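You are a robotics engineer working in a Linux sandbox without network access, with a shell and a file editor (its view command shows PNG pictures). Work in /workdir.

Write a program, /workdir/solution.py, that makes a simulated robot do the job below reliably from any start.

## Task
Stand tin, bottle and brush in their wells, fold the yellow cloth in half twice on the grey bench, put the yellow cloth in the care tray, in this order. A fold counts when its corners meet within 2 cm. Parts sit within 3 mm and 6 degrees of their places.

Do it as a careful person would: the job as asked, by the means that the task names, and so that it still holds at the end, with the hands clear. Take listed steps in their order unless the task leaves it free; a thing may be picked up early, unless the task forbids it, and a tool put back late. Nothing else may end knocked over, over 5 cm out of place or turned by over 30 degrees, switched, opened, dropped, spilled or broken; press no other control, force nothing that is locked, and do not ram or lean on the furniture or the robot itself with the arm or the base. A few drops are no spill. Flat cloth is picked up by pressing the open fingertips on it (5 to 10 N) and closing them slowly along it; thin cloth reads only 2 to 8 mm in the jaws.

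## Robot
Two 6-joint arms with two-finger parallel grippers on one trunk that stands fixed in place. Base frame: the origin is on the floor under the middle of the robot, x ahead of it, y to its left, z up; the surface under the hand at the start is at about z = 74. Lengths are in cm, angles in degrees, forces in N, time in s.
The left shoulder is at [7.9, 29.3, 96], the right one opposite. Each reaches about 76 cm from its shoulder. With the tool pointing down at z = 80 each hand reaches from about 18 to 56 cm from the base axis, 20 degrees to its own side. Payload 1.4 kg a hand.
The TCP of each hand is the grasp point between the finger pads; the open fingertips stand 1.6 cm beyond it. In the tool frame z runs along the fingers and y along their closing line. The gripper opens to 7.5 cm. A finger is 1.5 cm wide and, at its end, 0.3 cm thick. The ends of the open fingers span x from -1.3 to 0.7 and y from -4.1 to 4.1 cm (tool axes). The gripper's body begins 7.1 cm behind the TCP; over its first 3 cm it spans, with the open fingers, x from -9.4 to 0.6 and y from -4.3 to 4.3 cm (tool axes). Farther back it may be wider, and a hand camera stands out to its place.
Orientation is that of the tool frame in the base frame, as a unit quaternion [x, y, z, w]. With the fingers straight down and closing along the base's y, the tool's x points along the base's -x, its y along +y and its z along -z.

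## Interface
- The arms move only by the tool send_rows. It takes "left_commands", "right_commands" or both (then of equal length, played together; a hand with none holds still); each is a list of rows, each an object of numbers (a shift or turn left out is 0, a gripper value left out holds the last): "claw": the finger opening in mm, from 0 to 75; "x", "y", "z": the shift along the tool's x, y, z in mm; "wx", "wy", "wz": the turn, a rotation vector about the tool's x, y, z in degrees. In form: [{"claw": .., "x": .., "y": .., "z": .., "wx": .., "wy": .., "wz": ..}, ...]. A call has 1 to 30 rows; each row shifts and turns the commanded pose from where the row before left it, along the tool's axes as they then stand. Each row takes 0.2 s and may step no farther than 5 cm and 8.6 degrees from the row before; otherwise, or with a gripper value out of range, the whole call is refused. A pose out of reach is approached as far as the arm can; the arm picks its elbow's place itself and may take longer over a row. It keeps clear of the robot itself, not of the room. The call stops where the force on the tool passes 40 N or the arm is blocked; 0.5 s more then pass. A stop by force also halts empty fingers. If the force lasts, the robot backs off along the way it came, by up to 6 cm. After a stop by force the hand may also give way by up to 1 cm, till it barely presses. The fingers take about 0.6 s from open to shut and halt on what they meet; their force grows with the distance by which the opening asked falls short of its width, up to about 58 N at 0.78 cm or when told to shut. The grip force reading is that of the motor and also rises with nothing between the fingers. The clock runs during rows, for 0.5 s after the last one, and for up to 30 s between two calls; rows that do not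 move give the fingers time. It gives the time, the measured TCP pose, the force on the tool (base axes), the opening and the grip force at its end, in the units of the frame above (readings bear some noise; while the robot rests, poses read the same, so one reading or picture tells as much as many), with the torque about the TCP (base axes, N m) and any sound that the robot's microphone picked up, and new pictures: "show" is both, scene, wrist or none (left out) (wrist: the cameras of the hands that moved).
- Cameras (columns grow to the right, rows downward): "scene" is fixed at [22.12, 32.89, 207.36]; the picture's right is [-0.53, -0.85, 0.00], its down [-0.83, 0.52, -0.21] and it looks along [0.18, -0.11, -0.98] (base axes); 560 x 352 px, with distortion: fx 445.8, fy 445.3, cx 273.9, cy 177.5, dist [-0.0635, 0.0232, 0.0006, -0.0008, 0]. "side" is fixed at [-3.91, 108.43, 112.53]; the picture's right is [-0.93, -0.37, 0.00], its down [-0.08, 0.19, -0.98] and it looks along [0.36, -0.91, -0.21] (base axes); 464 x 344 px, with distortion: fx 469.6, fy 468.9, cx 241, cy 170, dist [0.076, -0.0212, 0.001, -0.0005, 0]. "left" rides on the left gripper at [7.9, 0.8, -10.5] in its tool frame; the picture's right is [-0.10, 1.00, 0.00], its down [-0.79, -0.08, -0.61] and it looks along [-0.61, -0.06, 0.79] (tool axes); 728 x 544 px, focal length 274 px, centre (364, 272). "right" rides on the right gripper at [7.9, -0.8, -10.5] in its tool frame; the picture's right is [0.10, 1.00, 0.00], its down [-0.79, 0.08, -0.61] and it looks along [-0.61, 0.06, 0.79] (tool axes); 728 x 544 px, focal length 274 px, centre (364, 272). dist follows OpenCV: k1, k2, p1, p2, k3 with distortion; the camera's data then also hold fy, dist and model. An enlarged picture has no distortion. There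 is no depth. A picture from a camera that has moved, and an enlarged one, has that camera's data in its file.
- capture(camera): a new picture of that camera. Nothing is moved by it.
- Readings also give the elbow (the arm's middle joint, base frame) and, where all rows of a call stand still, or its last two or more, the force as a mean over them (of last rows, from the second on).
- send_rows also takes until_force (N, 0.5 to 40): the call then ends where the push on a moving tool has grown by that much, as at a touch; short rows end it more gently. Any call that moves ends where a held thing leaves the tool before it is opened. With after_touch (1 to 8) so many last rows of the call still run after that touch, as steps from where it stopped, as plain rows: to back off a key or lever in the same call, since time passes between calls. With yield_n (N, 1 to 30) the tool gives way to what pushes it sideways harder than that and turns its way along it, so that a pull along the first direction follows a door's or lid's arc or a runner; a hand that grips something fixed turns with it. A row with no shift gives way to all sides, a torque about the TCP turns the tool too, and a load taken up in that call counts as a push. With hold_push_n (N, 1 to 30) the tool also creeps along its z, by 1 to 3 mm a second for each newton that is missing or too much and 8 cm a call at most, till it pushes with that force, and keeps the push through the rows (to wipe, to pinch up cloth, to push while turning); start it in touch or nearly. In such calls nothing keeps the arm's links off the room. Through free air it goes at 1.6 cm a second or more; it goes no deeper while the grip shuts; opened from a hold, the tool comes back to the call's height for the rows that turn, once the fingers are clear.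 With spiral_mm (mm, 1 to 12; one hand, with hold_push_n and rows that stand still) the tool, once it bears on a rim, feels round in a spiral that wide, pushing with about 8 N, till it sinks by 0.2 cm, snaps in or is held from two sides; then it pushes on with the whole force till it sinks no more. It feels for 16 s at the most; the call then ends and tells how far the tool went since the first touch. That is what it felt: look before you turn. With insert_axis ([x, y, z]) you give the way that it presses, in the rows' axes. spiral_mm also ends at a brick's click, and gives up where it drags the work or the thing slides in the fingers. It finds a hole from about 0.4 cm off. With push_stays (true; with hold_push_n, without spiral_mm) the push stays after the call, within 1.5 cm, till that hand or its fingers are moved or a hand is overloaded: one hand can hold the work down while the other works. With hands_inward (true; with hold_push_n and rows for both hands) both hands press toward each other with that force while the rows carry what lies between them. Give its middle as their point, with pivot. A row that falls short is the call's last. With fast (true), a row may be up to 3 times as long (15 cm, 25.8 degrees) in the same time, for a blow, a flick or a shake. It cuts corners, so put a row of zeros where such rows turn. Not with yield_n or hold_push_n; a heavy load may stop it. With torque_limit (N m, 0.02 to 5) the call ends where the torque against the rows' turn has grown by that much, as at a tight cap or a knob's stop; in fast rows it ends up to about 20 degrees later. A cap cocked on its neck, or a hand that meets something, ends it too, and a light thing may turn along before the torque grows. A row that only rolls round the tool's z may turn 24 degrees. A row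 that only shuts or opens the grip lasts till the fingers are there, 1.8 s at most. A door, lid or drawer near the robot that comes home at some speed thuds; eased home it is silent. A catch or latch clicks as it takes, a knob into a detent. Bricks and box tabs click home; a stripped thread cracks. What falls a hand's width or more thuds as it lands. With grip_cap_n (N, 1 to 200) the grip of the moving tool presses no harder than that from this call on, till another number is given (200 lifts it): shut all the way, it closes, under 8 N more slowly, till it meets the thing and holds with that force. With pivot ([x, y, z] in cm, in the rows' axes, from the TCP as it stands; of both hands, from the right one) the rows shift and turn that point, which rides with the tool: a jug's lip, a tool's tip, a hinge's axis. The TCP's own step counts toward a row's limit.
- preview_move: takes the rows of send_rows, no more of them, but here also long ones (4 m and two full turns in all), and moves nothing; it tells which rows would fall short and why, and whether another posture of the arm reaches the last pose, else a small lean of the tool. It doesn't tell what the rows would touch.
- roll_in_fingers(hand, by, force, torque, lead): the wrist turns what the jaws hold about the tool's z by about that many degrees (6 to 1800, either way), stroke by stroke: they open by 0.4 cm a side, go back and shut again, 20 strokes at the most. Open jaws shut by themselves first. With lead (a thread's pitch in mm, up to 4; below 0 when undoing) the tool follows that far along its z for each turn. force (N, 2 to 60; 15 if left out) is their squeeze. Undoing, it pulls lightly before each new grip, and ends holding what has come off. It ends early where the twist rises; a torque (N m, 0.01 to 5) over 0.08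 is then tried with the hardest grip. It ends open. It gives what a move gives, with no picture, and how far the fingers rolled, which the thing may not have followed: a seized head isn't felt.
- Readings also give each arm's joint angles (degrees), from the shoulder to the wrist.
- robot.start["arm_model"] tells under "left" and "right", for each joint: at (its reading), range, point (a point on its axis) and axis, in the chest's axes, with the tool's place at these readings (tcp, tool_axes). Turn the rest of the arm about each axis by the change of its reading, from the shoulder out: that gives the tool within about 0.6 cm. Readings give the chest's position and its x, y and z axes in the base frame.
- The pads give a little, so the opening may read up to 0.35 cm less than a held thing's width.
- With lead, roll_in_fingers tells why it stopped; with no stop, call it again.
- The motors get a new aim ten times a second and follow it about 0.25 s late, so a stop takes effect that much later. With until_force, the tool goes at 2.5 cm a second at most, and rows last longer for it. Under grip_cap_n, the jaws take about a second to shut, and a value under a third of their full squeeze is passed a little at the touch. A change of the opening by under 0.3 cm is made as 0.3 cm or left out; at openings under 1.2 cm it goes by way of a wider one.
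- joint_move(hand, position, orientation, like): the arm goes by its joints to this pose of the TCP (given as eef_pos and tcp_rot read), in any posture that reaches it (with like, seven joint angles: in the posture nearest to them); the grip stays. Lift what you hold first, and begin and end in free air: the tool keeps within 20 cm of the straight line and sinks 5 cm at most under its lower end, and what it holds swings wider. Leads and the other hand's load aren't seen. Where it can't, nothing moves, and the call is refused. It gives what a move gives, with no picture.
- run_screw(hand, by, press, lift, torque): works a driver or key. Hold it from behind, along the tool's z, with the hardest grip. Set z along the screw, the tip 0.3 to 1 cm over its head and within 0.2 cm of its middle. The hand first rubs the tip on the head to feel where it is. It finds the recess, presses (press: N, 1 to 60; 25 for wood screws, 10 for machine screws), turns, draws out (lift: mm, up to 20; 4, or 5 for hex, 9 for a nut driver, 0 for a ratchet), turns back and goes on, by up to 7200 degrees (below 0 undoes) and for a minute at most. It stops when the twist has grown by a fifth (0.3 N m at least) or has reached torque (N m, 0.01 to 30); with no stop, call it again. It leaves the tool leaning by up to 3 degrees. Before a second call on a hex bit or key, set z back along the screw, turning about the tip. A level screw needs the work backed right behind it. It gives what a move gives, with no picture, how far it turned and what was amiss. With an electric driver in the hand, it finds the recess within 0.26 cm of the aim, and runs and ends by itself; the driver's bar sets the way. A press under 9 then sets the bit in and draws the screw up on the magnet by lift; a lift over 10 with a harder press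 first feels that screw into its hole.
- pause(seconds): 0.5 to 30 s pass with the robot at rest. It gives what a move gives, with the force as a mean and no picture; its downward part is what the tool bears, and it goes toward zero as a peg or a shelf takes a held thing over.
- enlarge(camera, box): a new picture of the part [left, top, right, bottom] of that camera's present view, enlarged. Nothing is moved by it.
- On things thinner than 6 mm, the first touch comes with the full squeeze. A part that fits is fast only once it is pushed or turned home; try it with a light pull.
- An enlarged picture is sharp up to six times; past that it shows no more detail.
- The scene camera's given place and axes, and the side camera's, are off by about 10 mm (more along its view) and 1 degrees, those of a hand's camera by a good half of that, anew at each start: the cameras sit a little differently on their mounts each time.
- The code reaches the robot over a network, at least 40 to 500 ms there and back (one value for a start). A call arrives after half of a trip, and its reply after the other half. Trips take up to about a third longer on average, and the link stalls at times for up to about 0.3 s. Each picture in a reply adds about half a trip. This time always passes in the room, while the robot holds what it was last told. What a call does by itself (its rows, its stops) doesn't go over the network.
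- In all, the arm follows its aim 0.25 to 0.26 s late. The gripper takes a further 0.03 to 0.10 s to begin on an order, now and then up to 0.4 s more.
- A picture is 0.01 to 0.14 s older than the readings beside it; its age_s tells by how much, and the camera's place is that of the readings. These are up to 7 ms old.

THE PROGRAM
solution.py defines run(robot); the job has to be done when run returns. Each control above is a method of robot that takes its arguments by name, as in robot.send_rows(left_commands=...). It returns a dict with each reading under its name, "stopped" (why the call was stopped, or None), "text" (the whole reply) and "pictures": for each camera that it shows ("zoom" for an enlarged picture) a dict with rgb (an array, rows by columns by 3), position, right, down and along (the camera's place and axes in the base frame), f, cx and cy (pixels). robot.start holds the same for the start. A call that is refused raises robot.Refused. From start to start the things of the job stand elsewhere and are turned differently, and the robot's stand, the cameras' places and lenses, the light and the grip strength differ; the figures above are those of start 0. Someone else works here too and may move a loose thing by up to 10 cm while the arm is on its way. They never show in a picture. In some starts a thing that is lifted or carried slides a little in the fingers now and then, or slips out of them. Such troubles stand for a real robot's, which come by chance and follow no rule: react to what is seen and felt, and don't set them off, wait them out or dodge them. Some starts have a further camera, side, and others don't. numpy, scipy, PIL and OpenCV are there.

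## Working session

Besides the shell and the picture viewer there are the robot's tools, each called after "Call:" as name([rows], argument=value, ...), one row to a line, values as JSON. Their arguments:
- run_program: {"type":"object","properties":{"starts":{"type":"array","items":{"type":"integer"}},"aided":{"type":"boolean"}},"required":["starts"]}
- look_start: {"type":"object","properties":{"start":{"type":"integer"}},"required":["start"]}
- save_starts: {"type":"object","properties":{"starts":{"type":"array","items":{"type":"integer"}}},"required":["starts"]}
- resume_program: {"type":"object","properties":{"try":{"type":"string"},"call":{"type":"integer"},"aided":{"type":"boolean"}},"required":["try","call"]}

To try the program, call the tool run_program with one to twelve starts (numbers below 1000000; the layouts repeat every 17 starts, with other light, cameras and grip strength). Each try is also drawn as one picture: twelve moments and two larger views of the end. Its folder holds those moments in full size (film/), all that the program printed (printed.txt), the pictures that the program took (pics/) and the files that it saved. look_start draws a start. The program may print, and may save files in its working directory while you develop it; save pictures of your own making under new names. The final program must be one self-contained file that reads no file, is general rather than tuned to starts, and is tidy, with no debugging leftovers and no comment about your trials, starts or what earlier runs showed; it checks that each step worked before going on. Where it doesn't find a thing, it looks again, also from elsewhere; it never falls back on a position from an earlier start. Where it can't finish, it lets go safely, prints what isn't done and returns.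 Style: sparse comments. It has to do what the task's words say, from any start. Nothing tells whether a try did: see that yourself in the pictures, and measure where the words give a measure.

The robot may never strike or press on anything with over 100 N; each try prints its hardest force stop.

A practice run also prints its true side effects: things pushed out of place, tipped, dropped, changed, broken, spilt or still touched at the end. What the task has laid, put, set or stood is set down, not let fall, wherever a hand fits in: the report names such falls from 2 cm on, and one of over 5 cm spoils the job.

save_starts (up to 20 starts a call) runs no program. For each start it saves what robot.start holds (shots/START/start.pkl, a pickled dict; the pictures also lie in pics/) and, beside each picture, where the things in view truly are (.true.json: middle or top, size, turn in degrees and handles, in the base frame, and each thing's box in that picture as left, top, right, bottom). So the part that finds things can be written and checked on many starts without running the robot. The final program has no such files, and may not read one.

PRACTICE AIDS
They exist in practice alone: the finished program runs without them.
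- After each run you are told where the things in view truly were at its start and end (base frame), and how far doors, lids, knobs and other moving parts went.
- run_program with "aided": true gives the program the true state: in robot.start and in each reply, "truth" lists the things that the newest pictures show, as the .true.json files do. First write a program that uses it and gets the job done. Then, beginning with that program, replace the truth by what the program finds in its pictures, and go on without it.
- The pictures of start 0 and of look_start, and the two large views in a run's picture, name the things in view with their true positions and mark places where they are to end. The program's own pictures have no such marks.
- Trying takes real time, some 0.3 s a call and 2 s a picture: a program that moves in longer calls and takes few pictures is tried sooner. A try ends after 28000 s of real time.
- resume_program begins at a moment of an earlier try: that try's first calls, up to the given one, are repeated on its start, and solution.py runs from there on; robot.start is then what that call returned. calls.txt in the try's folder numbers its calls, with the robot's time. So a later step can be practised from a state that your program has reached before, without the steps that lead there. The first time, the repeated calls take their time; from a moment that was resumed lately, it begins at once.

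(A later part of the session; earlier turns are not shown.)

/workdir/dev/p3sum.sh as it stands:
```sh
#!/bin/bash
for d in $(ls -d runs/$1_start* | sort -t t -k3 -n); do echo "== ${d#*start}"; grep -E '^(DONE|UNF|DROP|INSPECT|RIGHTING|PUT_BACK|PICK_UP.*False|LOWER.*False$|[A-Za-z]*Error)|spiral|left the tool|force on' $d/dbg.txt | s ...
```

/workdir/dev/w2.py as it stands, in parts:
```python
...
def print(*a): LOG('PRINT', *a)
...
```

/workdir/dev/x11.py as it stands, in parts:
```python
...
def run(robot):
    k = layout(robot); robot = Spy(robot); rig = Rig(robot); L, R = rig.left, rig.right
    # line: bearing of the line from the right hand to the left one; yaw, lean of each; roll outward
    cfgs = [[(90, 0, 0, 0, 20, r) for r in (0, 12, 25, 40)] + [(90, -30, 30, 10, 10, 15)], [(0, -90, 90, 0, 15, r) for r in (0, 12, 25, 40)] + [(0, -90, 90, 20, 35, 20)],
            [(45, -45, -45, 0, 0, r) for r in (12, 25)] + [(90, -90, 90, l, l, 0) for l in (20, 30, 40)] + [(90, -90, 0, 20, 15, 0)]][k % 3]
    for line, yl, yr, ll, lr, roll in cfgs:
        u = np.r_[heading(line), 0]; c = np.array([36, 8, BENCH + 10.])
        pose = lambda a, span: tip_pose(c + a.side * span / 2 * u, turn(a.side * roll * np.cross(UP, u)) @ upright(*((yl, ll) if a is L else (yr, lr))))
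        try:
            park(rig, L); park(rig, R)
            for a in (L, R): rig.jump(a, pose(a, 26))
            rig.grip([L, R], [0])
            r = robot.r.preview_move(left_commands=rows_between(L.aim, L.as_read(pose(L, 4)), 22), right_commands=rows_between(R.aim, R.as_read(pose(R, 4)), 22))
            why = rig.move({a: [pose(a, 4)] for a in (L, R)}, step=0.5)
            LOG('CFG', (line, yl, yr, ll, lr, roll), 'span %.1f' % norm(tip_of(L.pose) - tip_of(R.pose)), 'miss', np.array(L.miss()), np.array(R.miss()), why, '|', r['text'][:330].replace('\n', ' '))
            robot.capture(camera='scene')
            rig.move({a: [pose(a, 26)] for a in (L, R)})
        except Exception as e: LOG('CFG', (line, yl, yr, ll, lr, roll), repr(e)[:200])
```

View /workdir/t3.png

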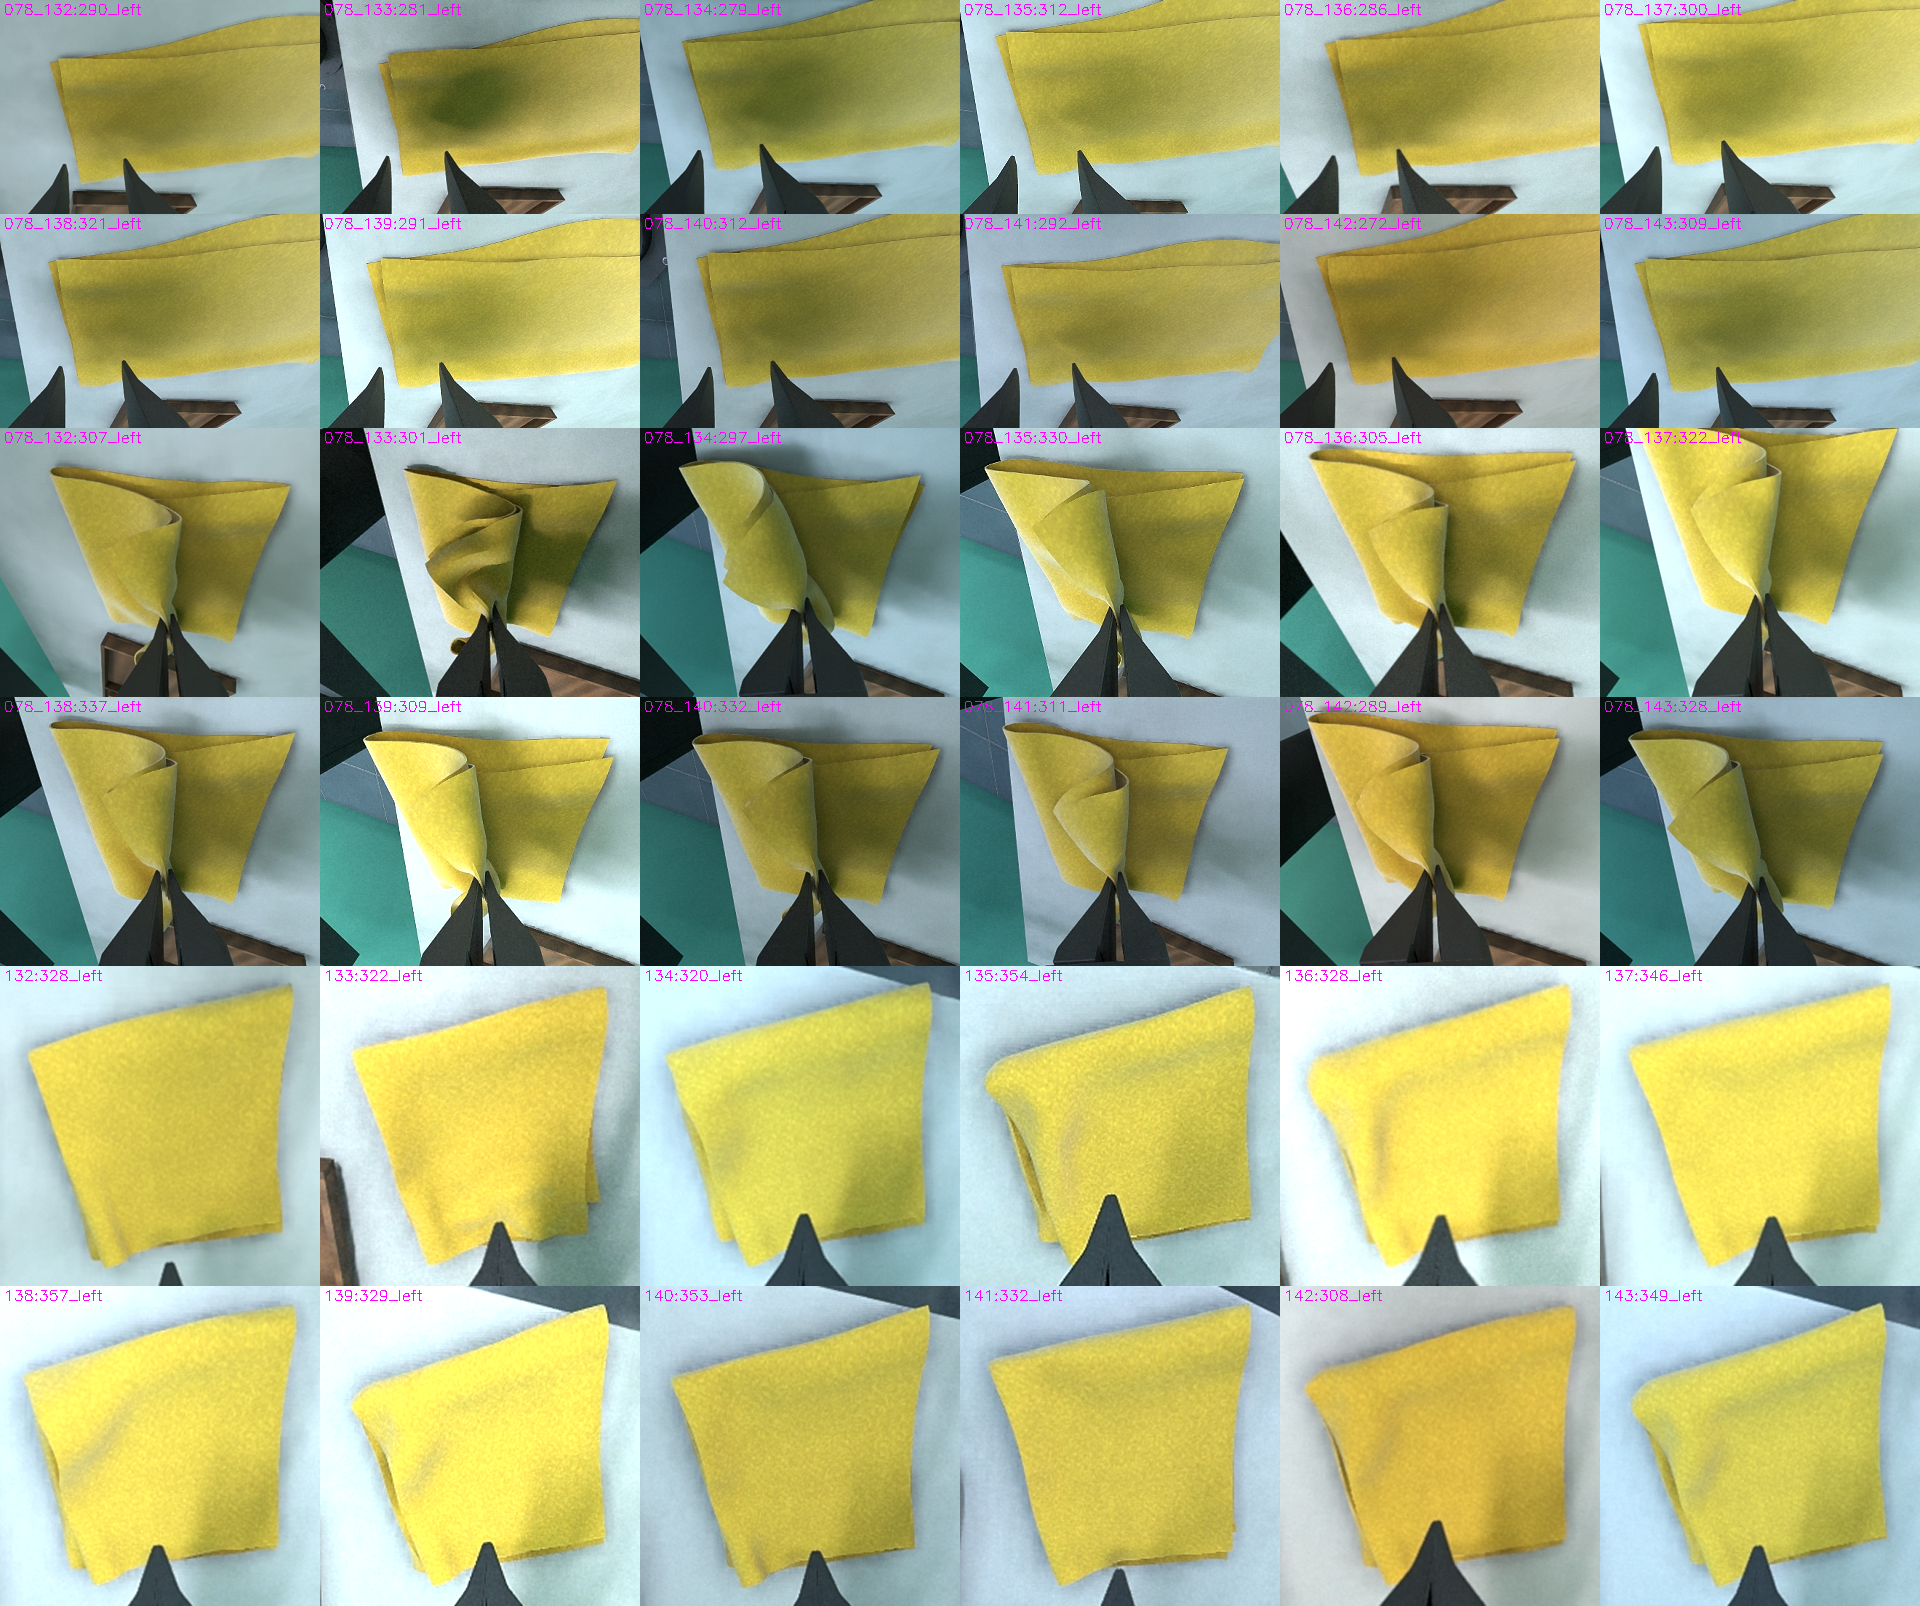

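View /workdir/t4.png

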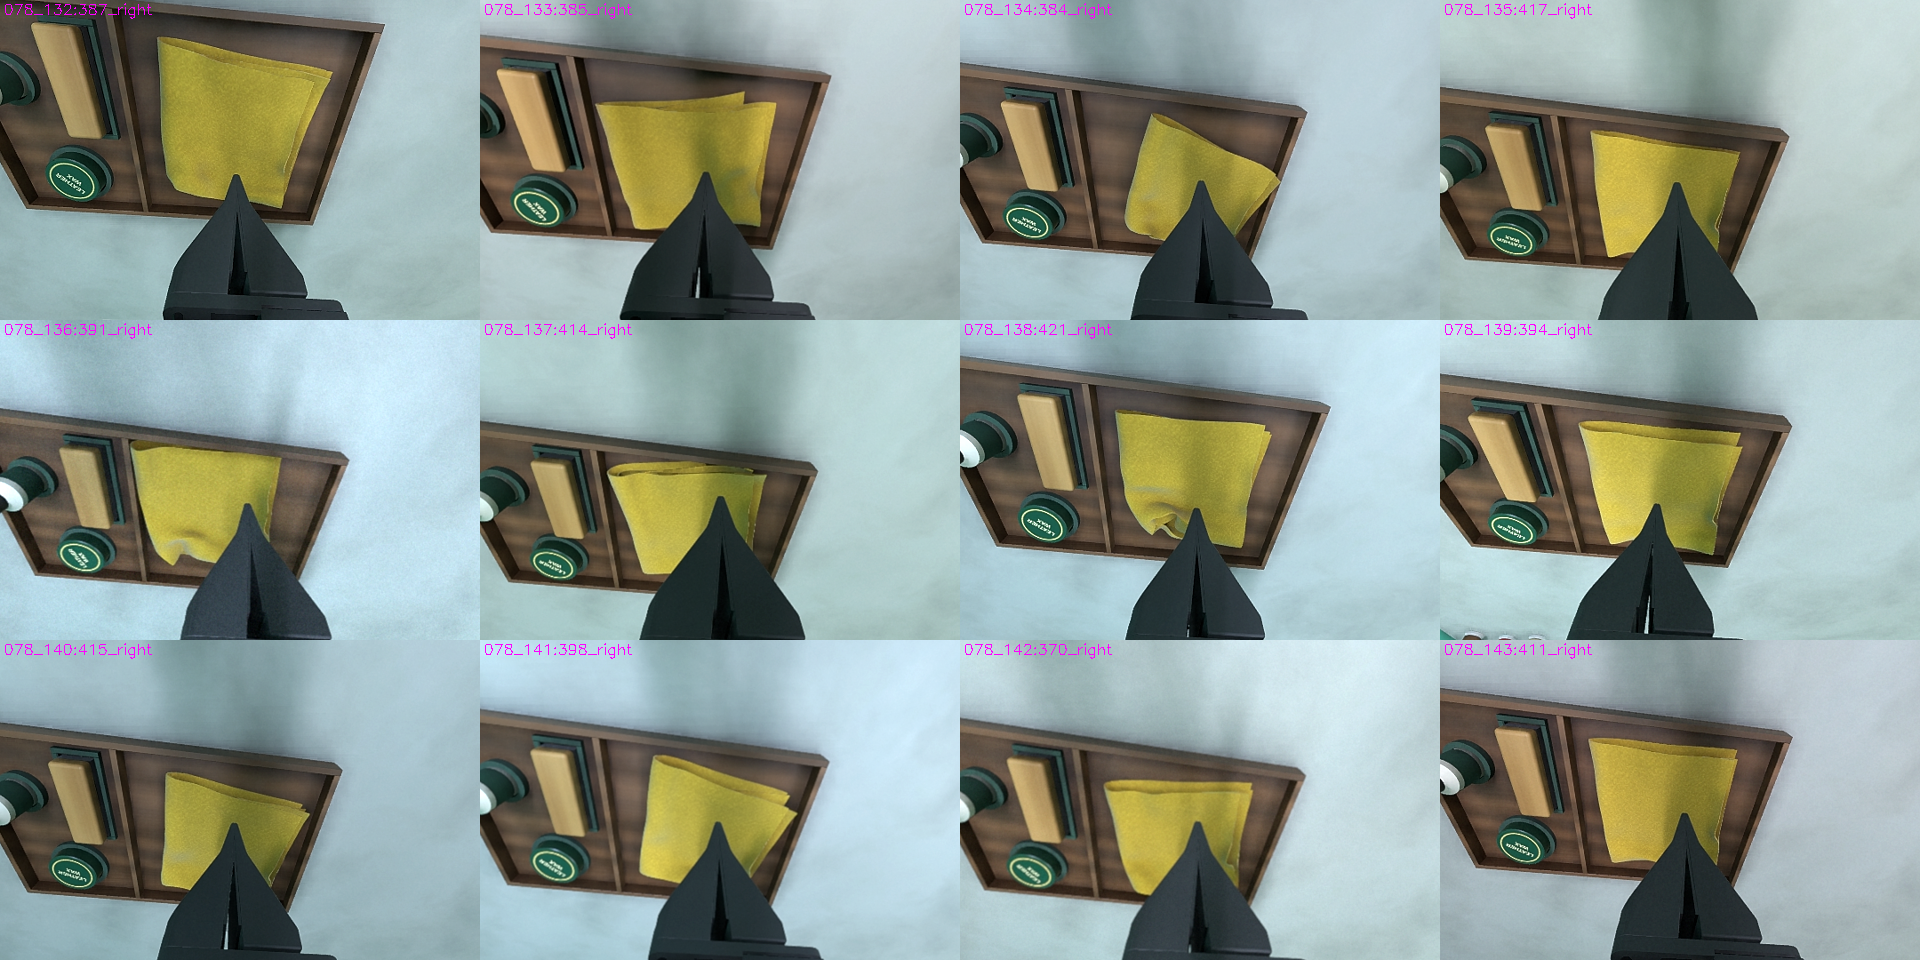

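```bash
cd /workdir; cat > dev/dk.py <<'E'
import glob,cv2,numpy as np,re,os,json
out={}
for d in sorted(glob.glob('runs/07[0-8]_start*')):
    s=int(d.split('start')[1])
    fs=sorted(glob.glob(d+'/pics/*_left.png'))
    if len(fs)<8: continue
    f=fs[-5] if os.path.exists(d+'/dbg.txt') else fs[-4]
    im=cv2.GaussianBlur(cv2.imread(f).astype(np.float32),(0,0),3); r=im[...,2]; roi=r[120:210,400:520]
    txt=open(d+'/dbg.txt').read() if os.path.exists(d+'/dbg.txt') else ''
    m=re.findall(r"LAY_IN_TWO.*",txt); t=re.findall(r"TAKE_CORNERS.*",txt)
    print(d[5:],'dark %.2f'%(roi.min()/np.percentile(r[100:200,600:720],50)),'side' if os.path.exists(d+'/pics/000_side.png') else '    ',re.sub(r"[][(),']",'',m[-1])[15:] if m else '',re.sub(r"[][(),']",'',t[-1])[17:] if t else '')
E
python3 dev/dk.py | awk '{print}' | sort -k3 -n | head -50; grep -v "^  #" runs/076_start106/dbg.txt | cut -c1-170 | head -60
```

```text
073_start113 dark 0.27 side  
074_start107 dark 0.29 side  L 0.5 0.1 0.2 R 0.7 0.6 0.3  0.27 0.27
074_start105 dark 0.30 side  L 0.7 0.0 0.2 R 1.0 0.6 0.4  0.25 0.29
077_start127 dark 0.34 side  
077_start126 dark 0.37 side  
074_start110 dark 0.38 side  L -0.6 -0.3 0.0 R 0.5 0.5 0.2  0.27 0.27
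078_start133 dark 0.38 side  
070_start20 dark 0.42 side  -0.1 -0.1 0.1 0.6 0.7 0.4  0.27 0.27 -0.7 2.4 3.7 -0.6 -2.7 3.6
077_start125 dark 0.43 side  
074_start106 dark 0.45 side  L 0.5 0.2 0.1 R 0.1 0.9 0.2  0.24 0.24
073_start106 dark 0.49 side  
074_start108 dark 0.50 side  L 0.3 -0.2 0.2 R 1.1 0.4 0.4  0.26 0.26
076_start106 dark 0.50 side  L 0.3 0.3 0.1 R 0.2 0.9 0.2  0.24 0.27
075_start106 dark 0.51 side  L 0.5 0.5 0.1 R 0.7 0.8 0.4  0.24 0.31
070_start29 dark 0.52 side  0.3 0.1 0.1 -0.0 0.7 0.2  0.23 0.21 -0.3 2.4 3.9 -0.4 -2.3 3.7
075_start108 dark 0.52 side  L -0.0 -0.1 0.2 R 0.6 0.7 0.3  0.26 0.26
076_start108 dark 0.53 side  L 0.1 -0.1 0.2 R 0.7 0.6 0.4  0.26 0.26
073_start108 dark 0.54 side  
078_start134 dark 0.54 side  
070_start31 dark 0.56 side  -0.8 -0.3 0.0 0.7 0.3 0.3  0.22 0.22 -0.3 2.4 3.9 -0.3 -2.3 3.6
074_start103 dark 0.56 side  L -0.4 -0.4 0.3 R 0.7 0.5 0.2  0.26 0.26
070_start24 dark 0.57 side  0.8 -0.2 0.3 0.6 0.7 0.2  0.28 0.28 -0.3 2.2 3.9 -0.4 -2.4 3.3
077_start121 dark 0.57 side  
074_start109 dark 0.58 side  L 0.7 0.1 0.2 R 0.4 0.5 0.2  0.25 0.21
075_start103 dark 0.58 side  L -3.7 -0.4 0.0 R 0.6 0.3 0.2  0.26 0.26
077_start120 dark 0.58 side  
073_start105 dark 0.59 side  
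075_start105 dark 0.59 side  L 1.2 0.4 0.1 R -0.3 1.4 0.0  0.22 0.22
076_start105 dark 0.59 side  L 0.6 0.0 0.2 R 0.3 0.5 0.2  0.22 0.22
070_start19 dark 0.60 side  -1.0 -0.2 0.0 0.5 0.7 0.5  0.23 0.23 -0.2 2.5 3.9 -0.7 -2.2 3.5
078_start142 dark 0.60 side  
070_start18 dark 0.61 side  0.1 -0.0 0.2 0.6 0.5 0.3  0.29 0.22 -0.3 2.2 3.7 -0.3 -2.0 3.6
074_start104 dark 0.61 side  L 0.2 -0.1 0.2 R 0.3 0.3 0.2  0.23 0.21
073_start102 dark 0.62 side  
073_start104 dark 0.62 side  
075_start104 dark 0.62 side  L 0.5 0.2 0.1 R 0.4 0.8 0.3  0.23 0.29
076_start102 dark 0.62 side  L 0.1 -0.1 0.2 R 0.3 0.7 0.3  0.25 0.25
076_start103 dark 0.62 side  L -0.4 -0.3 0.2 R 0.4 0.6 0.2  0.26 0.26
076_start104 dark 0.62 side  L 0.4 0.3 0.1 R -0.2 1.0 0.1  0.26 0.23
078_start138 dark 0.62 side  
073_start103 dark 0.63 side  
075_start102 dark 0.63 side  L -0.6 -0.2 0.0 R 0.8 0.5 0.4  0.25 0.22
076_start110 dark 0.63 side  L -1.0 -0.4 0.0 R 0.2 0.4 0.2  0.28 0.27
077_start123 dark 0.63 side  
077_start129 dark 0.63 side  
077_start131 dark 0.63 side  
078_start139 dark 0.63 side  
078_start140 dark 0.63 side  
078_start143 dark 0.63 side  
073_start110 dark 0.64 side  
sighting left 0 hits 303 share 0.89 predicted miss [-1.69 -2.9  -1.48 -0.16 -2.32  0.86]
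sighting left 1 hits 296 share 0.83 predicted miss [-0.   -0.52 -0.86 -0.57 -1.4  -0.55]
sighting left 2 hits 207 share 0.70 predicted miss [-0.55  0.38  0.21 -0.5  -0.6   0.13]
sighting left 3 hits 247 share 0.87 predicted miss [-0.21  0.48 -0.52 -0.42 -0.06  0.19]
sighting left 4 hits 255 share 0.75 predicted miss [0.22 0.25 0.15 0.03 0.1  0.16]
sighting left 5 hits 269 share 0.84 predicted miss [-0.15  0.52 -0.45 -0.21  0.23  0.18]
sighting right 0 hits 352 share 0.99 predicted miss [-2.89  0.09 -0.19  0.21 -0.35 -0.82]
sighting right 1 hits 334 share 0.98 predicted miss [ 0.96  1.05 -0.16 -0.84 -0.18 -0.14]
sighting right 2 hits 134 share 0.84 predicted miss [-0.06 -0.09 -0.05  0.06  0.28  0.03]
sighting right 3 hits 311 share 0.95 predicted miss [-0.41  0.06  0.33 -0.12 -0.14 -0.13]
sighting right 4 hits 330 share 0.93 predicted miss [ 0.07 -0.03 -0.12  0.01 -0.11  0.11]
sighting right 5 hits 273 share 0.99 predicted miss [-0.05  0.22 -0.17  0.14 -0.08  0.02]
CLOTH_CORNER [(0, [0.1, -0.2], [0.1])]
CLOTH_CORNER [(1, [0.2, 0.3], [0.1])]
TAKE_CORNERS (True, 0.24, 0.27)
CLOTH_CORNER [(3, [0.2, -0.4], [0.1])]
CLOTH_CORNER [(2, [-0.0, 0.5], [0.1])]
CLOTH_CORNER [(3, [0.1, -0.3], [0.1])]
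CLOTH_CORNER [(2, [0.1, 0.5], [0.1])]
LAY_IN_TWO (True, ('L', [0.3, 0.3, 0.1], 'R', [0.2, 0.9, 0.2]))
STATE strip call 117 clock 168.6 at [41.96 14.3  90.41]
TURN_STRIP (('L', [0.6, -0.1, 0.1], 'R', [0.8, 0.9, 0.0]), 'dir', 15)
CLOTH_CORNER [(2, [0.1, -0.3], [0.1]), (1, [-0.7, -1.2], [0.1])]
TAKE_END (True, 0.44, 'pinch', ([3.1, -8.6, -0.3], [4.1, -7.9, -0.3]))
CLOTH_CORNER []
CLOTH_CORNER None
CLOTH_CORNER []
CLOTH_CORNER [(0, [-0.1, -0.2], [0.2]), (3, [0.5, -0.3], [0.1])]
FOLD_OVER (True, ('LT', [0.4, -0.0, 0.0], 'RT', [1.1, 0.8, 0.6], 'RB', [0.5, 0.7, 1.0], 'max 1.5', 'dir 18'))
STATE stack call 201 clock 310.1 at [40.02  8.4  90.52]
FOLD_AGAIN ('LT', [0.5, -0.1, 0.1], 'RT', [1.1, 0.8, 0.5], 'RB', [0.6, 0.7, 0.7], 'max 1.4', 'dir 22')
TURN_STACK ('LT', [0.5, -0.0, 0.1], 'RT', [1.0, 0.9, 0.5], 'RB', [0.6, 0.8, 0.7], 'max 1.4', 'dir 84')
FIND_TRAY_AGAIN [-0.2, -0.1]
TAKE_TIP (True, 0.34, ('LT', [0.4, -0.0, 0.1], 'RT', [0.9, 0.8, 0.7], 'RB', [0.4, 0.6, 0.8], 'max 1.4', 'dir 80'))
IS_IN_TRAY (None, True, ('LT', [0.0, -0.3, 0.1], 'RT', [-0.0, 0.1, 0.7], 'RB', [-0.2, -0.1, 0.9], 'max 0.9', 'dir 88'), 'at', [-0.1, 0.3])
PRINT All steps are done.
END ('LT', [0.0, -0.3, 0.1], 'RT', [-0.0, 0.1, 0.7], 'RB', [-0.2, -0.1, 0.9], 'max 0.9', 'dir 88') tray [0.0, 0.0]
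```

```bash
cd /workdir; sed -n 1,216p src/d_arm.py
```

```text
# ---------------------------------------------------------------- the arms

FINGERTIP = np.array([0.1, 0.0, 1.6])
FINGER_BACK = np.array([[0.65, 0.31, 1.3], [0.64, 0.74, -1.1], [0.65, 2.355, -5.0]])
FINGER_FRONT = np.array([[-0.74, 0, 1.3], [-1.98, 0, -0.2], [-3.12, 0, -2.2], [-4.03, 0, -3.6]])
FINGER_END = np.array([[0.64, 0.1, 1.6], [0.64, 0.2, 1.6]])
MOUNT_DOUBT = np.array([0.5, 0.5, 0.5, 0.35, 0.35, 0.9])


def tip_pose(point, rotation):
    """The tool pose that puts the middle of the fingertips at this point."""
    return frame(rotation, np.asarray(point) - rotation @ FINGERTIP)


def tip_of(pose):
    return apply(pose, FINGERTIP)


def finger_edges(opening):
    model = []
    for side in (-1, 1):
        mirror = np.array([1, side, 1])
        for line, outward, count in ((FINGER_BACK, (0, 1, 0), 9), (FINGER_FRONT, (0, -1, 0), 4), (FINGER_END, UP, 4)):
            line = (line + [0, opening / 2, 0]) * mirror
            for start, end in zip(line, line[1:]):
                points = np.linspace(start, end, count + 2)[1:-1]
                model.append(edges(points, unit(end - start), outward * mirror, (0.15, 0.15, 0.15)))
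    return np.concatenate(model)


def hand_blocks(opening):
    """Convex pieces that cover the gripper, in the tool's frame."""
    blocks = [np.array([[x, y, z] for x in (-9.5, 0.9) for y in (-6.3, 6.3) for z in (-5.4, -14)])]
    tip = [[0.85, -0.15, 1.8], [0.85, 0.5, 1.8], [-0.8, -0.15, 1.8], [-0.8, 0.5, 1.8]]
    waist = [[0.85, -0.15, -1.1], [0.85, 0.95, -1.1], [-2.8, -0.15, -1.1], [-2.8, 0.95, -1.1]]
    root = [[0.85, -0.15, -6.0], [0.85, 3.0, -6.0], [-6.2, -0.15, -6.0], [-6.2, 3.0, -6.0]]
    for piece in (tip + waist, waist + root):
        blocks += [(np.array(piece) + [0, opening / 2, 0]) * [1, side, 1] for side in (-1, 1)]
    return blocks


@functools.lru_cache(None)
def hand_points(opening):
    """Points on the fingers, the body and the camera, in the tool's frame."""
    lines = [[[10, -3, -9.5], [10, 2, -9.5], [7, 2, -9.5], [7, -3, -9.5], [10, -3, -9.5]],
             [[-9.4, -4.3, -7.1], [-9.4, 4.3, -7.1], [0.6, 4.3, -7.1], [0.6, -4.3, -7.1], [-9.4, -4.3, -7.1]]]
    finger = np.array([[0.65, 2.4, -5], [0.65, 0.75, -1.1], [0.7, 0.35, 1.6], [-0.8, 0.35, 1.6], [-2, 0.4, -0.1], [-6.2, 2, -6]])
    lines += [(finger + [0, opening / 2, 0]) * [1, side, 1] for side in (-1, 1)]
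    lines += [[[-9.4, y, -10], [0.6, y, -10]] for y in (-6.3, 6.3)]
    return np.concatenate([np.linspace(start, end, int(norm(end - start)) + 2)
                           for line in map(np.array, lines) for start, end in zip(line, line[1:])])


class Arm:
    """One arm's geometry, and how its true pose differs from the pose that it reads."""

    # Joint offsets, the base's turn and shift, and the camera's turn and shift on its mount.
    USUAL = np.r_[np.zeros(6), 0.1, -0.7, 0.1, 0, 0, -0.2, np.zeros(6)]
    DOUBT = np.r_[0.5, 0.6, 0.6, 4.0, 2.0, 3.0, 0.25, 0.6, 1.5, 3.0, 3.0, 0.6]
    PLAY = np.array([0.15, 0.15, 0.15, 0.2, 0.2, 0.2])
    SAG = np.array([0, 0, 0, 0.07, 0.1, 0])
    # How far each joint stays behind its aim by friction.
    LAG = np.array([0.15, 1.1, 0.65, 0.55, 0.65, 0.5])

    def __init__(self, name, start):
        self.name, self.side = name, 1.0 if name == "left" else -1.0
        self.foot = np.array(start["arm_model"][name]["point"][0]) + start["chest position"]
        self.shoulder_height = start["arm_model"][name]["point"][1][2] + start["chest position"][2]
        self.update(start)
        self.restart(self.read)
        self.mount = inverse(self.read) @ stated_pose(start["pictures"][name])
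        self.errors = self.USUAL.copy()
        self.mount_guess, self.mount_weight = np.zeros(6), np.diag(1 / MOUNT_DOUBT)
        self.sightings = []

    def update(self, reply):
        self.read = frame(Rotation.from_quat(reply[self.name + "_tcp_rot"]).as_matrix(), reply[self.name + "_eef_pos"])
        self.opening = reply[self.name + "_grip_width"]
        self.squeezing = reply[self.name + "_gripper_force"] > 10
        self.force = np.array(reply[self.name + "_ft_force"])

    def restart(self, read):
        """Takes the robot's aim to be this pose. The goal is where the reading is meant to be."""
        self.aim, self.goal, self.lead = read, read, np.zeros(6)

    def joints(self, pose):
        """The six joints' angles, axes and places for a tool pose as read."""
        wrist, along = apply(pose, [-4.43, 0, -16.6]), pose[:3, 2]
        swing = bearing(wrist - self.foot)
        ahead, across = np.r_[heading(swing), 0], np.r_[heading(swing + 90), 0]
        nose = unit(np.cross(along, across))
        knuckle = wrist + 7.4 * np.cross(nose, across)
        shoulder = np.r_[self.foot[:2] + 2.0 * ahead[:2], self.shoulder_height]
        out, up = (knuckle - shoulder) @ ahead, knuckle[2] - shoulder[2]
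        bend = np.arccos(np.clip((out ** 2 + up ** 2 - 26.4 ** 2 - 25.22 ** 2) / (2 * 26.4 * 25.22), -1, 1))
        lift = np.arctan2(out, up) - np.arctan2(25.22 * np.sin(bend), 26.4 + 25.22 * np.cos(bend))
        elbow = shoulder + 26.4 * (np.sin(lift) * ahead + np.cos(lift) * UP)
        pitch = np.arctan2(-nose[2], nose @ ahead) + np.pi - lift - bend
        roll = np.arctan2(-pose[:3, 0] @ np.cross(nose, along), -pose[:3, 0] @ nose)
        angles = np.degrees([np.radians(swing), lift, bend, pitch, np.arcsin(along @ across), roll])
        angles += [0, 0, 13.76, -13.76, 0, 0]
        return angles, [UP, across, across, across, nose, -along], [self.foot, shoulder, elbow, knuckle, wrist, wrist]

    def angles(self, pose):
        return self.joints(pose)[0]

    def turned(self, pose, angles, sag=np.zeros(6)):
        """The pose after the joints have turned by these angles, and given way to the hand's weight."""
        _, axes, places = self.joints(pose)
        weight, total = apply(pose, [-4.2, 0, -12.5]), np.eye(4)
        for axis, place, angle, give in zip(axes, places, angles, sag):
            lever = weight - place
            total = total @ about(place, np.r_[axis * (angle + give * (lever[0] * axis[1] - lever[1] * axis[0])), 0, 0, 0])
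        return total @ pose

    def as_true(self, read, errors):
        return about(self.foot, errors[6:12]) @ self.turned(read, errors[:6], self.SAG)

    @property
    def pose(self):
        return self.as_true(self.read, self.errors)

    @property
    def camera_on_tool(self):
        return self.mount @ about(np.zeros(3), self.errors[12:])

    def as_read(self, pose):
        read = pose
        for _ in range(3):
            read = read @ inverse(self.as_true(read, self.errors)) @ pose
        return frame(nearest_rotation(read[:3, :3]), read[:3, 3])

    def reaches(self, pose, margin=1.0):
        swing, lift, bend, pitch, yaw, roll = self.angles(self.as_read(pose))
        return (22 + 14 * margin < bend < 174 - 6 * margin and abs(pitch) < 87 - 5 * margin
                and abs(roll) < 116 - 8 * margin and abs(yaw) < 60 and lift > -40 and abs(swing) < 100)

    def aim_for(self, pose):
        """The aim that brings the tool on to this true pose, each joint being led against its friction."""
        read = self.as_read(pose)
        self.lead = np.clip(self.lead + 4 * (self.angles(read) - self.angles(self.goal)), -self.LAG, self.LAG)
        self.goal = read
        return self.turned(read, self.lead)

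    def corrected_aim(self):
        """The aim that takes out what each joint still misses of the goal."""
        miss = self.angles(self.goal) - self.angles(self.read)
        way = np.sign(miss)
        lead = way * np.clip(way * (self.lead + miss), 0.6 * self.LAG, self.LAG + 1.0)
        self.lead = np.where(np.abs(miss) > 0.1, lead, self.lead)
        return self.turned(self.goal, self.lead)

    def miss(self):
        """How far the tool is from its goal, in cm and in degrees."""
        change = change_of(self.read[:3, 3], self.goal @ inverse(self.read))
        return norm(change[3:]), norm(change[:3])

    def row_to(self, aim):
        step = inverse(self.aim) @ aim
        share = min(1.0, 4.9 / max(norm(step[:3, 3]), 1e-9), 8.5 / max(norm(turn_vector(step[:3, :3])), 1e-9))
        step = between(np.eye(4), step, share)
        self.aim = self.aim @ step
        values = np.r_[10 * step[:3, 3], turn_vector(step[:3, :3])]
        return dict(zip(("x", "y", "z", "wx", "wy", "wz"), values.round(4).tolist()))

    def arc_to(self, pose):
        """The path to a pose along which all joints turn evenly."""
        angles = self.angles(self.as_read(pose)) - self.angles(self.goal)
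        return [self.as_true(self.turned(self.goal, share * angles), self.errors) for share in (0.2, 0.4, 0.6, 0.8)] + [pose]

    def toward(self, place):
        return bearing(np.asarray(place)[:2] - self.foot[:2])

    def fit_fingers(self, view, opening):
        """Finds the camera's place on its mount from the outline of the fingers."""
        view.pose = np.eye(4)
        model, pivot = finger_edges(opening), self.mount[:3, 3]
        fits = []
        for x, y, z in np.mgrid[-0.5:0.6:0.5, -0.5:0.6:0.5, -1.4:1.5:1.4].reshape(3, -1).T:
            guess = inverse(self.mount @ frame(place=[x, y, z]))
            fits.append(Fit(view, guess, lambda eye: model, [0.6] * 3 + [1.0] * 3, (14, 9, 6, 4, 3, 3), pivot))
        best = max(fits, key=lambda fit: fit.hits)
        if best.share < 0.6:
            return False
        self.mount_guess = change_of(np.zeros(3), inverse(self.mount) @ inverse(best.pose))
        self.mount_weight = np.diag(1 / np.array([0.2, 0.3, 0.3, 0.06, 0.06, 0.08]))
        self.calibrate()
        return True

    def add_sighting(self, read, camera, fit, guess, pivot):
        """Notes where a fit of the tray puts the camera at this reading."""
        _, axes, places = self.joints(read)
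        to_tray = inverse(guess)
        play = np.array([change_of(pivot, to_tray @ about(place, np.r_[axis * angle, 0, 0, 0]) @ guess)
                         for axis, place, angle in zip(axes, places, self.PLAY)])
        spread = np.linalg.inv(fit.information + 1e-3 * np.eye(6)) + play.T @ play + 0.03 ** 2 * np.eye(6)
        self.sightings.append((read, camera, guess, pivot, np.linalg.cholesky(np.linalg.inv(spread)).T))
        self.calibrate()

    def calibrate(self):
        def misses(errors):
            on_tool = self.mount @ about(np.zeros(3), errors[12:])
            out = [(errors - self.USUAL)[:12] / self.DOUBT, self.mount_weight @ (errors[12:] - self.mount_guess)]
            for read, camera, tray, pivot, weight in self.sightings[:6] + self.sightings[6:][-6:]:
                expected = self.as_true(read, errors) @ on_tool
                out.append(weight @ change_of(pivot, inverse(tray) @ expected @ inverse(camera) @ tray))
            return np.concatenate(out)

        self.errors = least_squares(misses, self.errors, loss="soft_l1", f_scale=2.5, max_nfev=4).x


def stated_pose(picture):
    axes = np.array([picture["right"], picture["down"], picture["along"]], float).T
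    return frame(nearest_rotation(axes), picture["position"])
```

```bash
cd /workdir; for s in 102 103 104 105 106 107 108 109 110 111 112 113; do echo "$s $(grep -B4 '^TAKE_END' runs/076_start$s/dbg.txt | grep send_rows | tail -1 | grep -o 'w=.*') | $(grep -B4 '^TAKE_CORNERS' runs/076_start$s/dbg.txt | grep send_rows | tail -1 | grep -o 'g=[0-9]*' | tr '\n' ' ') $(grep -E '^(LAY_IN_TWO|TURN_STRIP)' runs/076_start$s/dbg.txt | tr -d "[](),'" | tr '\n' ' ')"; done; for s in 106 105; do echo; grep -B22 -A3 '^TAKE_END' runs/076_start$s/dbg.txt | sed -E 's/real=[0-9.]+//; s/left_commands//' | cut -c1-170; done
```

```text
102 w=0.56 g=10  | g=13 g=15  LAY_IN_TWO True L 0.1 -0.1 0.2 R 0.3 0.7 0.3 TURN_STRIP L 0.3 -0.0 0.1 R 0.7 0.5 0.1 dir 14 
103 w=0.38 g=51  | g=11 g=51  LAY_IN_TWO True L -0.4 -0.3 0.2 R 0.4 0.6 0.2 TURN_STRIP L -0.3 0.7 0.0 R 0.6 0.0 0.2 dir 16 
104 w=0.29 g=54  | g=11 g=54  LAY_IN_TWO True L 0.4 0.3 0.1 R -0.2 1.0 0.1 TURN_STRIP L 0.6 -0.1 0.0 R 0.9 0.6 0.0 dir 15 
105 w=0.40 g=52  | g=52 g=52  LAY_IN_TWO True L 0.6 0.0 0.2 R 0.3 0.5 0.2 TURN_STRIP L 0.2 0.0 0.1 R 0.5 0.1 0.2 dir 16 
106 w=0.44 g=52  | g=52 g=7  LAY_IN_TWO True L 0.3 0.3 0.1 R 0.2 0.9 0.2 TURN_STRIP L 0.6 -0.1 0.1 R 0.8 0.9 0.0 dir 15 
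107 w=0.51 g=11  | g=11 g=7  LAY_IN_TWO True L 0.3 -0.0 0.2 R 0.2 0.7 0.2 TURN_STRIP L 0.3 -0.2 0.3 R 0.5 0.4 0.1 dir 16 
108 w=0.43 g=60  | g=19 g=9  LAY_IN_TWO True L 0.1 -0.1 0.2 R 0.7 0.6 0.4 TURN_STRIP L 0.2 -0.0 0.2 R 0.6 0.7 0.0 dir 14 
109 w=0.42 g=50  | g=50 g=50  LAY_IN_TWO True L 0.7 0.0 0.1 R 0.8 0.7 0.4 TURN_STRIP L 0.5 -0.5 0.1 R 0.8 0.5 0.1 dir 17 
110 w=0.40 g=58  | g=10 g=8  LAY_IN_TWO True L -1.0 -0.4 0.0 R 0.2 0.4 0.2 TURN_STRIP L -0.4 1.0 0.0 R 0.2 0.2 0.2 dir 14 
111 w=0.42 g=56  | g=56 g=56  LAY_IN_TWO True L 0.2 0.3 0.1 R -0.1 0.9 0.3 TURN_STRIP L 0.4 0.0 0.1 R 0.8 0.7 0.0 dir 16 
112 w=0.58 g=9  | g=59 g=12  LAY_IN_TWO True L -0.1 0.1 0.2 R 0.3 0.8 0.3 TURN_STRIP L 0.1 0.2 0.1 R 0.7 0.6 0.0 dir 15 
113 w=0.40 g=59  | g=9 g=8  LAY_IN_TWO True L -0.3 -0.2 0.4 R 0.2 0.4 0.2 TURN_STRIP L -0.1 0.6 0.2 R 0.5 0.3 0.1 dir 13 

  #152 send_rows t=228.0  {'': 4} l p=[48.49, 21.27, 88.81] F=[2.1, -0.3, -0.3] T=[-0.04, -0.04, 0.02] w=0.00 g=40 
  #153 capture t=228.0  {'camera': 'left'} 
  #154 joint_move t=229.7  {'hand': 'left'} l p=[37.83, 7.53, 89.23] F=[1.5, -1.3, 1.0] T=[0.06, 0.05, -0.06] w=0.00 g=40 
  #155 send_rows t=230.9  {'': 2} l p=[38.2, 7.2, 89.23] F=[2.0, -1.8, -0.8] T=[0.01, -0.01, 0.02] w=0.00 g=40 
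  #156 send_rows t=233.0  {'': 7} l p=[38.07, 7.2, 80.54] F=[1.0, 0.4, 1.9] T=[0.03, 0.03, 0.02] w=4.86 g=0 
  #157 capture t=233.0  {'camera': 'left'} 
CLOTH_CORNER [(2, [0.1, -0.3], [0.1]), (1, [-0.7, -1.2], [0.1])]
  #158 send_rows t=235.2  {'': 5} l p=[38.14, 6.79, 76.99] F=[1.1, 0.7, 1.4] T=[0.05, 0.02, -0.02] w=4.86 g=0 
  #159 send_rows t=236.5  {'': 3} l p=[38.22, 6.69, 77.04] F=[-1.2, 0.4, -0.8] T=[0.05, 0.02, 0.02] w=4.86 g=0 
  #160 send_rows t=237.9  {'': 3} l p=[38.24, 6.67, 77.05] F=[-0.3, 1.1, -2.0] T=[0.01, -0.04, 0.0] w=4.86 g=0 
  #161 send_rows t=239.2  {'': 3} l p=[38.23, 6.65, 77.07] F=[1.0, -0.7, -1.7] T=[-0.03, -0.01, 0.03] w=4.86 g=0 
  #162 send_rows t=241.0  {'': 5} l p=[37.99, 6.66, 76.08] F=[-0.4, -0.7, 1.7] T=[0.07, 0.03, 0.05] w=4.86 g=0 
  #163 send_rows t=242.3  {'': 3} l p=[38.17, 6.52, 75.84] F=[0.1, -0.2, 1.1] T=[0.02, 0.03, -0.01] w=4.86 g=0 
  #164 send_rows t=243.7  {'': 3} l p=[38.15, 6.53, 75.59] F=[0.3, 0.4, 4.9] T=[0.01, 0.13, 0.0] w=4.86 g=0 
  #165 send_rows t=245.0  {'': 3} l p=[38.19, 6.58, 75.58] F=[1.2, -0.1, 7.7] T=[0.02, 0.18, -0.02] w=4.86 g=0 
  #166 send_rows t=246.4  {'': 3} l p=[38.17, 6.56, 75.57] F=[1.6, -0.3, 9.2] T=[0.01, 0.24, -0.05] w=4.86 g=0 
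  #167 send_rows t=247.7  {'': 3} l p=[38.19, 6.61, 75.58] F=[1.6, -0.1, 10.1] T=[0.01, 0.25, -0.01] w=4.86 g=0 
  #168 send_rows t=249.5  {'': 5} l p=[38.54, 6.57, 75.5] F=[-4.5, 2.0, 8.1] T=[0.04, -0.1, 0.08] w=3.09 g=0 
  #169 send_rows t=251.2  {'': 5} l p=[40.06, 6.66, 75.49] F=[-4.8, 0.4, 8.2] T=[-0.02, -0.09, 0.04] w=1.33 g=2 
  #170 send_rows t=252.8  {'': 4, 'grip_cap_n': 200} l p=[40.18, 6.64, 75.52] F=[-3.6, 0.6, 10.4] T=[0.04, -0.13, 0.06] w=0.71 g=25 
  #171 send_rows t=255.1  {'': 8} l p=[40.01, 6.61, 79.2] F=[-0.7, 0.6, -1.3] T=[-0.03, 0.0, -0.02] w=0.44 g=52 
  #172 enlarge t=255.1  {'camera': 'side', 'box': [255, 161, 361, 239]} 
TAKE_END (True, 0.44, 'pinch', ([3.1, -8.6, -0.3], [4.1, -7.9, -0.3]))
  #173 send_rows t=260.5  {'': 21} l p=[31.79, 6.3, 83.32] F=[-2.2, 1.9, 0.3] T=[-0.01, 0.01, 0.03] w=0.44 g=52 
  #174 send_rows t=263.1  {'': 9} l p=[36.62, 7.62, 83.44] F=[-3.4, 1.5, 0.4] T=[-0.01, -0.06, 0.05] w=0.44 g=52 
  #175 capture t=263.1  {'camera': 'left'} 

  #145 send_rows t=244.7  {'': 6} l p=[63.19, 10.11, 84.35] F=[4.7, -0.6, 0.1] T=[-0.02, -0.06, -0.02] w=0.00 g=39 
  #146 joint_move t=246.2  {'hand': 'left'} l p=[50.5, 13.43, 88.33] F=[2.9, -1.3, -0.2] T=[-0.05, -0.03, -0.01] w=0.00 g=40 
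  #147 send_rows t=247.4  {'': 2} l p=[49.84, 14.12, 88.47] F=[4.4, -1.7, -0.5] T=[-0.01, -0.01, 0.02] w=0.00 g=39 
  #148 send_rows t=249.2  {'': 4} l p=[49.84, 14.13, 88.48] F=[4.1, -2.7, 1.2] T=[-0.08, -0.02, 0.02] w=0.00 g=40 
  #149 capture t=249.2  {'camera': 'left'} 
  #150 joint_move t=251.4  {'hand': 'left'} l p=[38.17, 5.26, 89.08] F=[2.0, -1.4, -0.2] T=[0.08, 0.0, -0.01] w=0.00 g=40 
  #151 send_rows t=252.7  {'': 2} l p=[38.63, 4.81, 89.16] F=[1.9, -2.3, 0.1] T=[0.02, 0.01, -0.03] w=0.00 g=40 
  #152 send_rows t=254.8  {'': 6} l p=[38.28, 4.85, 80.43] F=[0.8, -0.1, 0.7] T=[0.03, 0.03, -0.06] w=4.93 g=0 
  #153 capture t=254.8  {'camera': 'left'} 
CLOTH_CORNER [(2, [-0.0, -0.0], [0.1]), (1, [-0.5, -0.1], [0.3])]
  #154 send_rows t=257.4  {'': 5} l p=[38.1, 4.79, 76.8] F=[-0.1, 0.6, 1.8] T=[0.0, 0.02, -0.04] w=4.93 g=0 
  #155 send_rows t=258.9  {'': 3} l p=[38.18, 4.54, 76.97] F=[-0.1, 0.5, -0.7] T=[0.04, 0.01, -0.03] w=4.93 g=0 
  #156 send_rows t=260.4  {'': 3} l p=[38.35, 4.27, 77.03] F=[-1.4, 1.2, -0.7] T=[0.03, 0.01, 0.02] w=4.93 g=0 
  #157 send_rows t=262.4  {'': 5} l p=[38.23, 4.34, 75.98] F=[-0.1, -1.0, 1.3] T=[0.06, 0.02, 0.04] w=4.93 g=0 
  #158 send_rows t=263.9  {'': 3} l p=[38.21, 4.32, 75.91] F=[0.0, 1.2, 5.0] T=[0.04, 0.13, -0.03] w=4.90 g=0 
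  #159 send_rows t=265.4  {'': 3} l p=[38.22, 4.33, 75.89] F=[1.0, -0.3, 7.6] T=[0.04, 0.22, -0.04] w=4.90 g=0 
  #160 send_rows t=266.9  {'': 3} l p=[38.22, 4.32, 75.88] F=[1.7, -0.4, 9.9] T=[0.06, 0.3, -0.01] w=4.90 g=0 
  #161 send_rows t=269.4  {'': 5} l p=[38.61, 4.37, 75.84] F=[-4.3, 2.9, 8.6] T=[0.03, -0.1, 0.06] w=3.17 g=0 
  #162 send_rows t=271.3  {'': 5} l p=[39.97, 4.43, 75.87] F=[-5.0, 1.8, 8.6] T=[0.05, -0.1, 0.03] w=1.40 g=3 
  #163 send_rows t=273.1  {'': 4, 'grip_cap_n': 200} l p=[40.09, 4.39, 75.91] F=[-3.7, 0.3, 11.8] T=[0.09, -0.07, 0.04] w=0.43 g=52 
  #164 send_rows t=275.8  {'': 9} l p=[39.94, 4.42, 79.51] F=[-0.3, 0.3, -1.8] T=[-0.05, -0.06, -0.01] w=0.40 g=52 
  #165 enlarge t=275.8  {'camera': 'side', 'box': [253, 153, 369, 240]} 
TAKE_END (True, 0.4, 'pinch', ([3.3, -7.7, -0.0], [3.8, -7.7, 0.2]))
  #166 send_rows t=281.5  {'': 21} l p=[31.8, 3.81, 83.24] F=[-2.4, 2.6, -0.3] T=[0.01, -0.09, 0.03] w=0.40 g=52 
  #167 send_rows t=284.2  {'': 9} l p=[36.7, 5.45, 83.0] F=[-3.8, 0.7, 0.2] T=[0.02, -0.12, 0.0] w=0.40 g=52 
  #168 capture t=284.2  {'camera': 'left'} 
```

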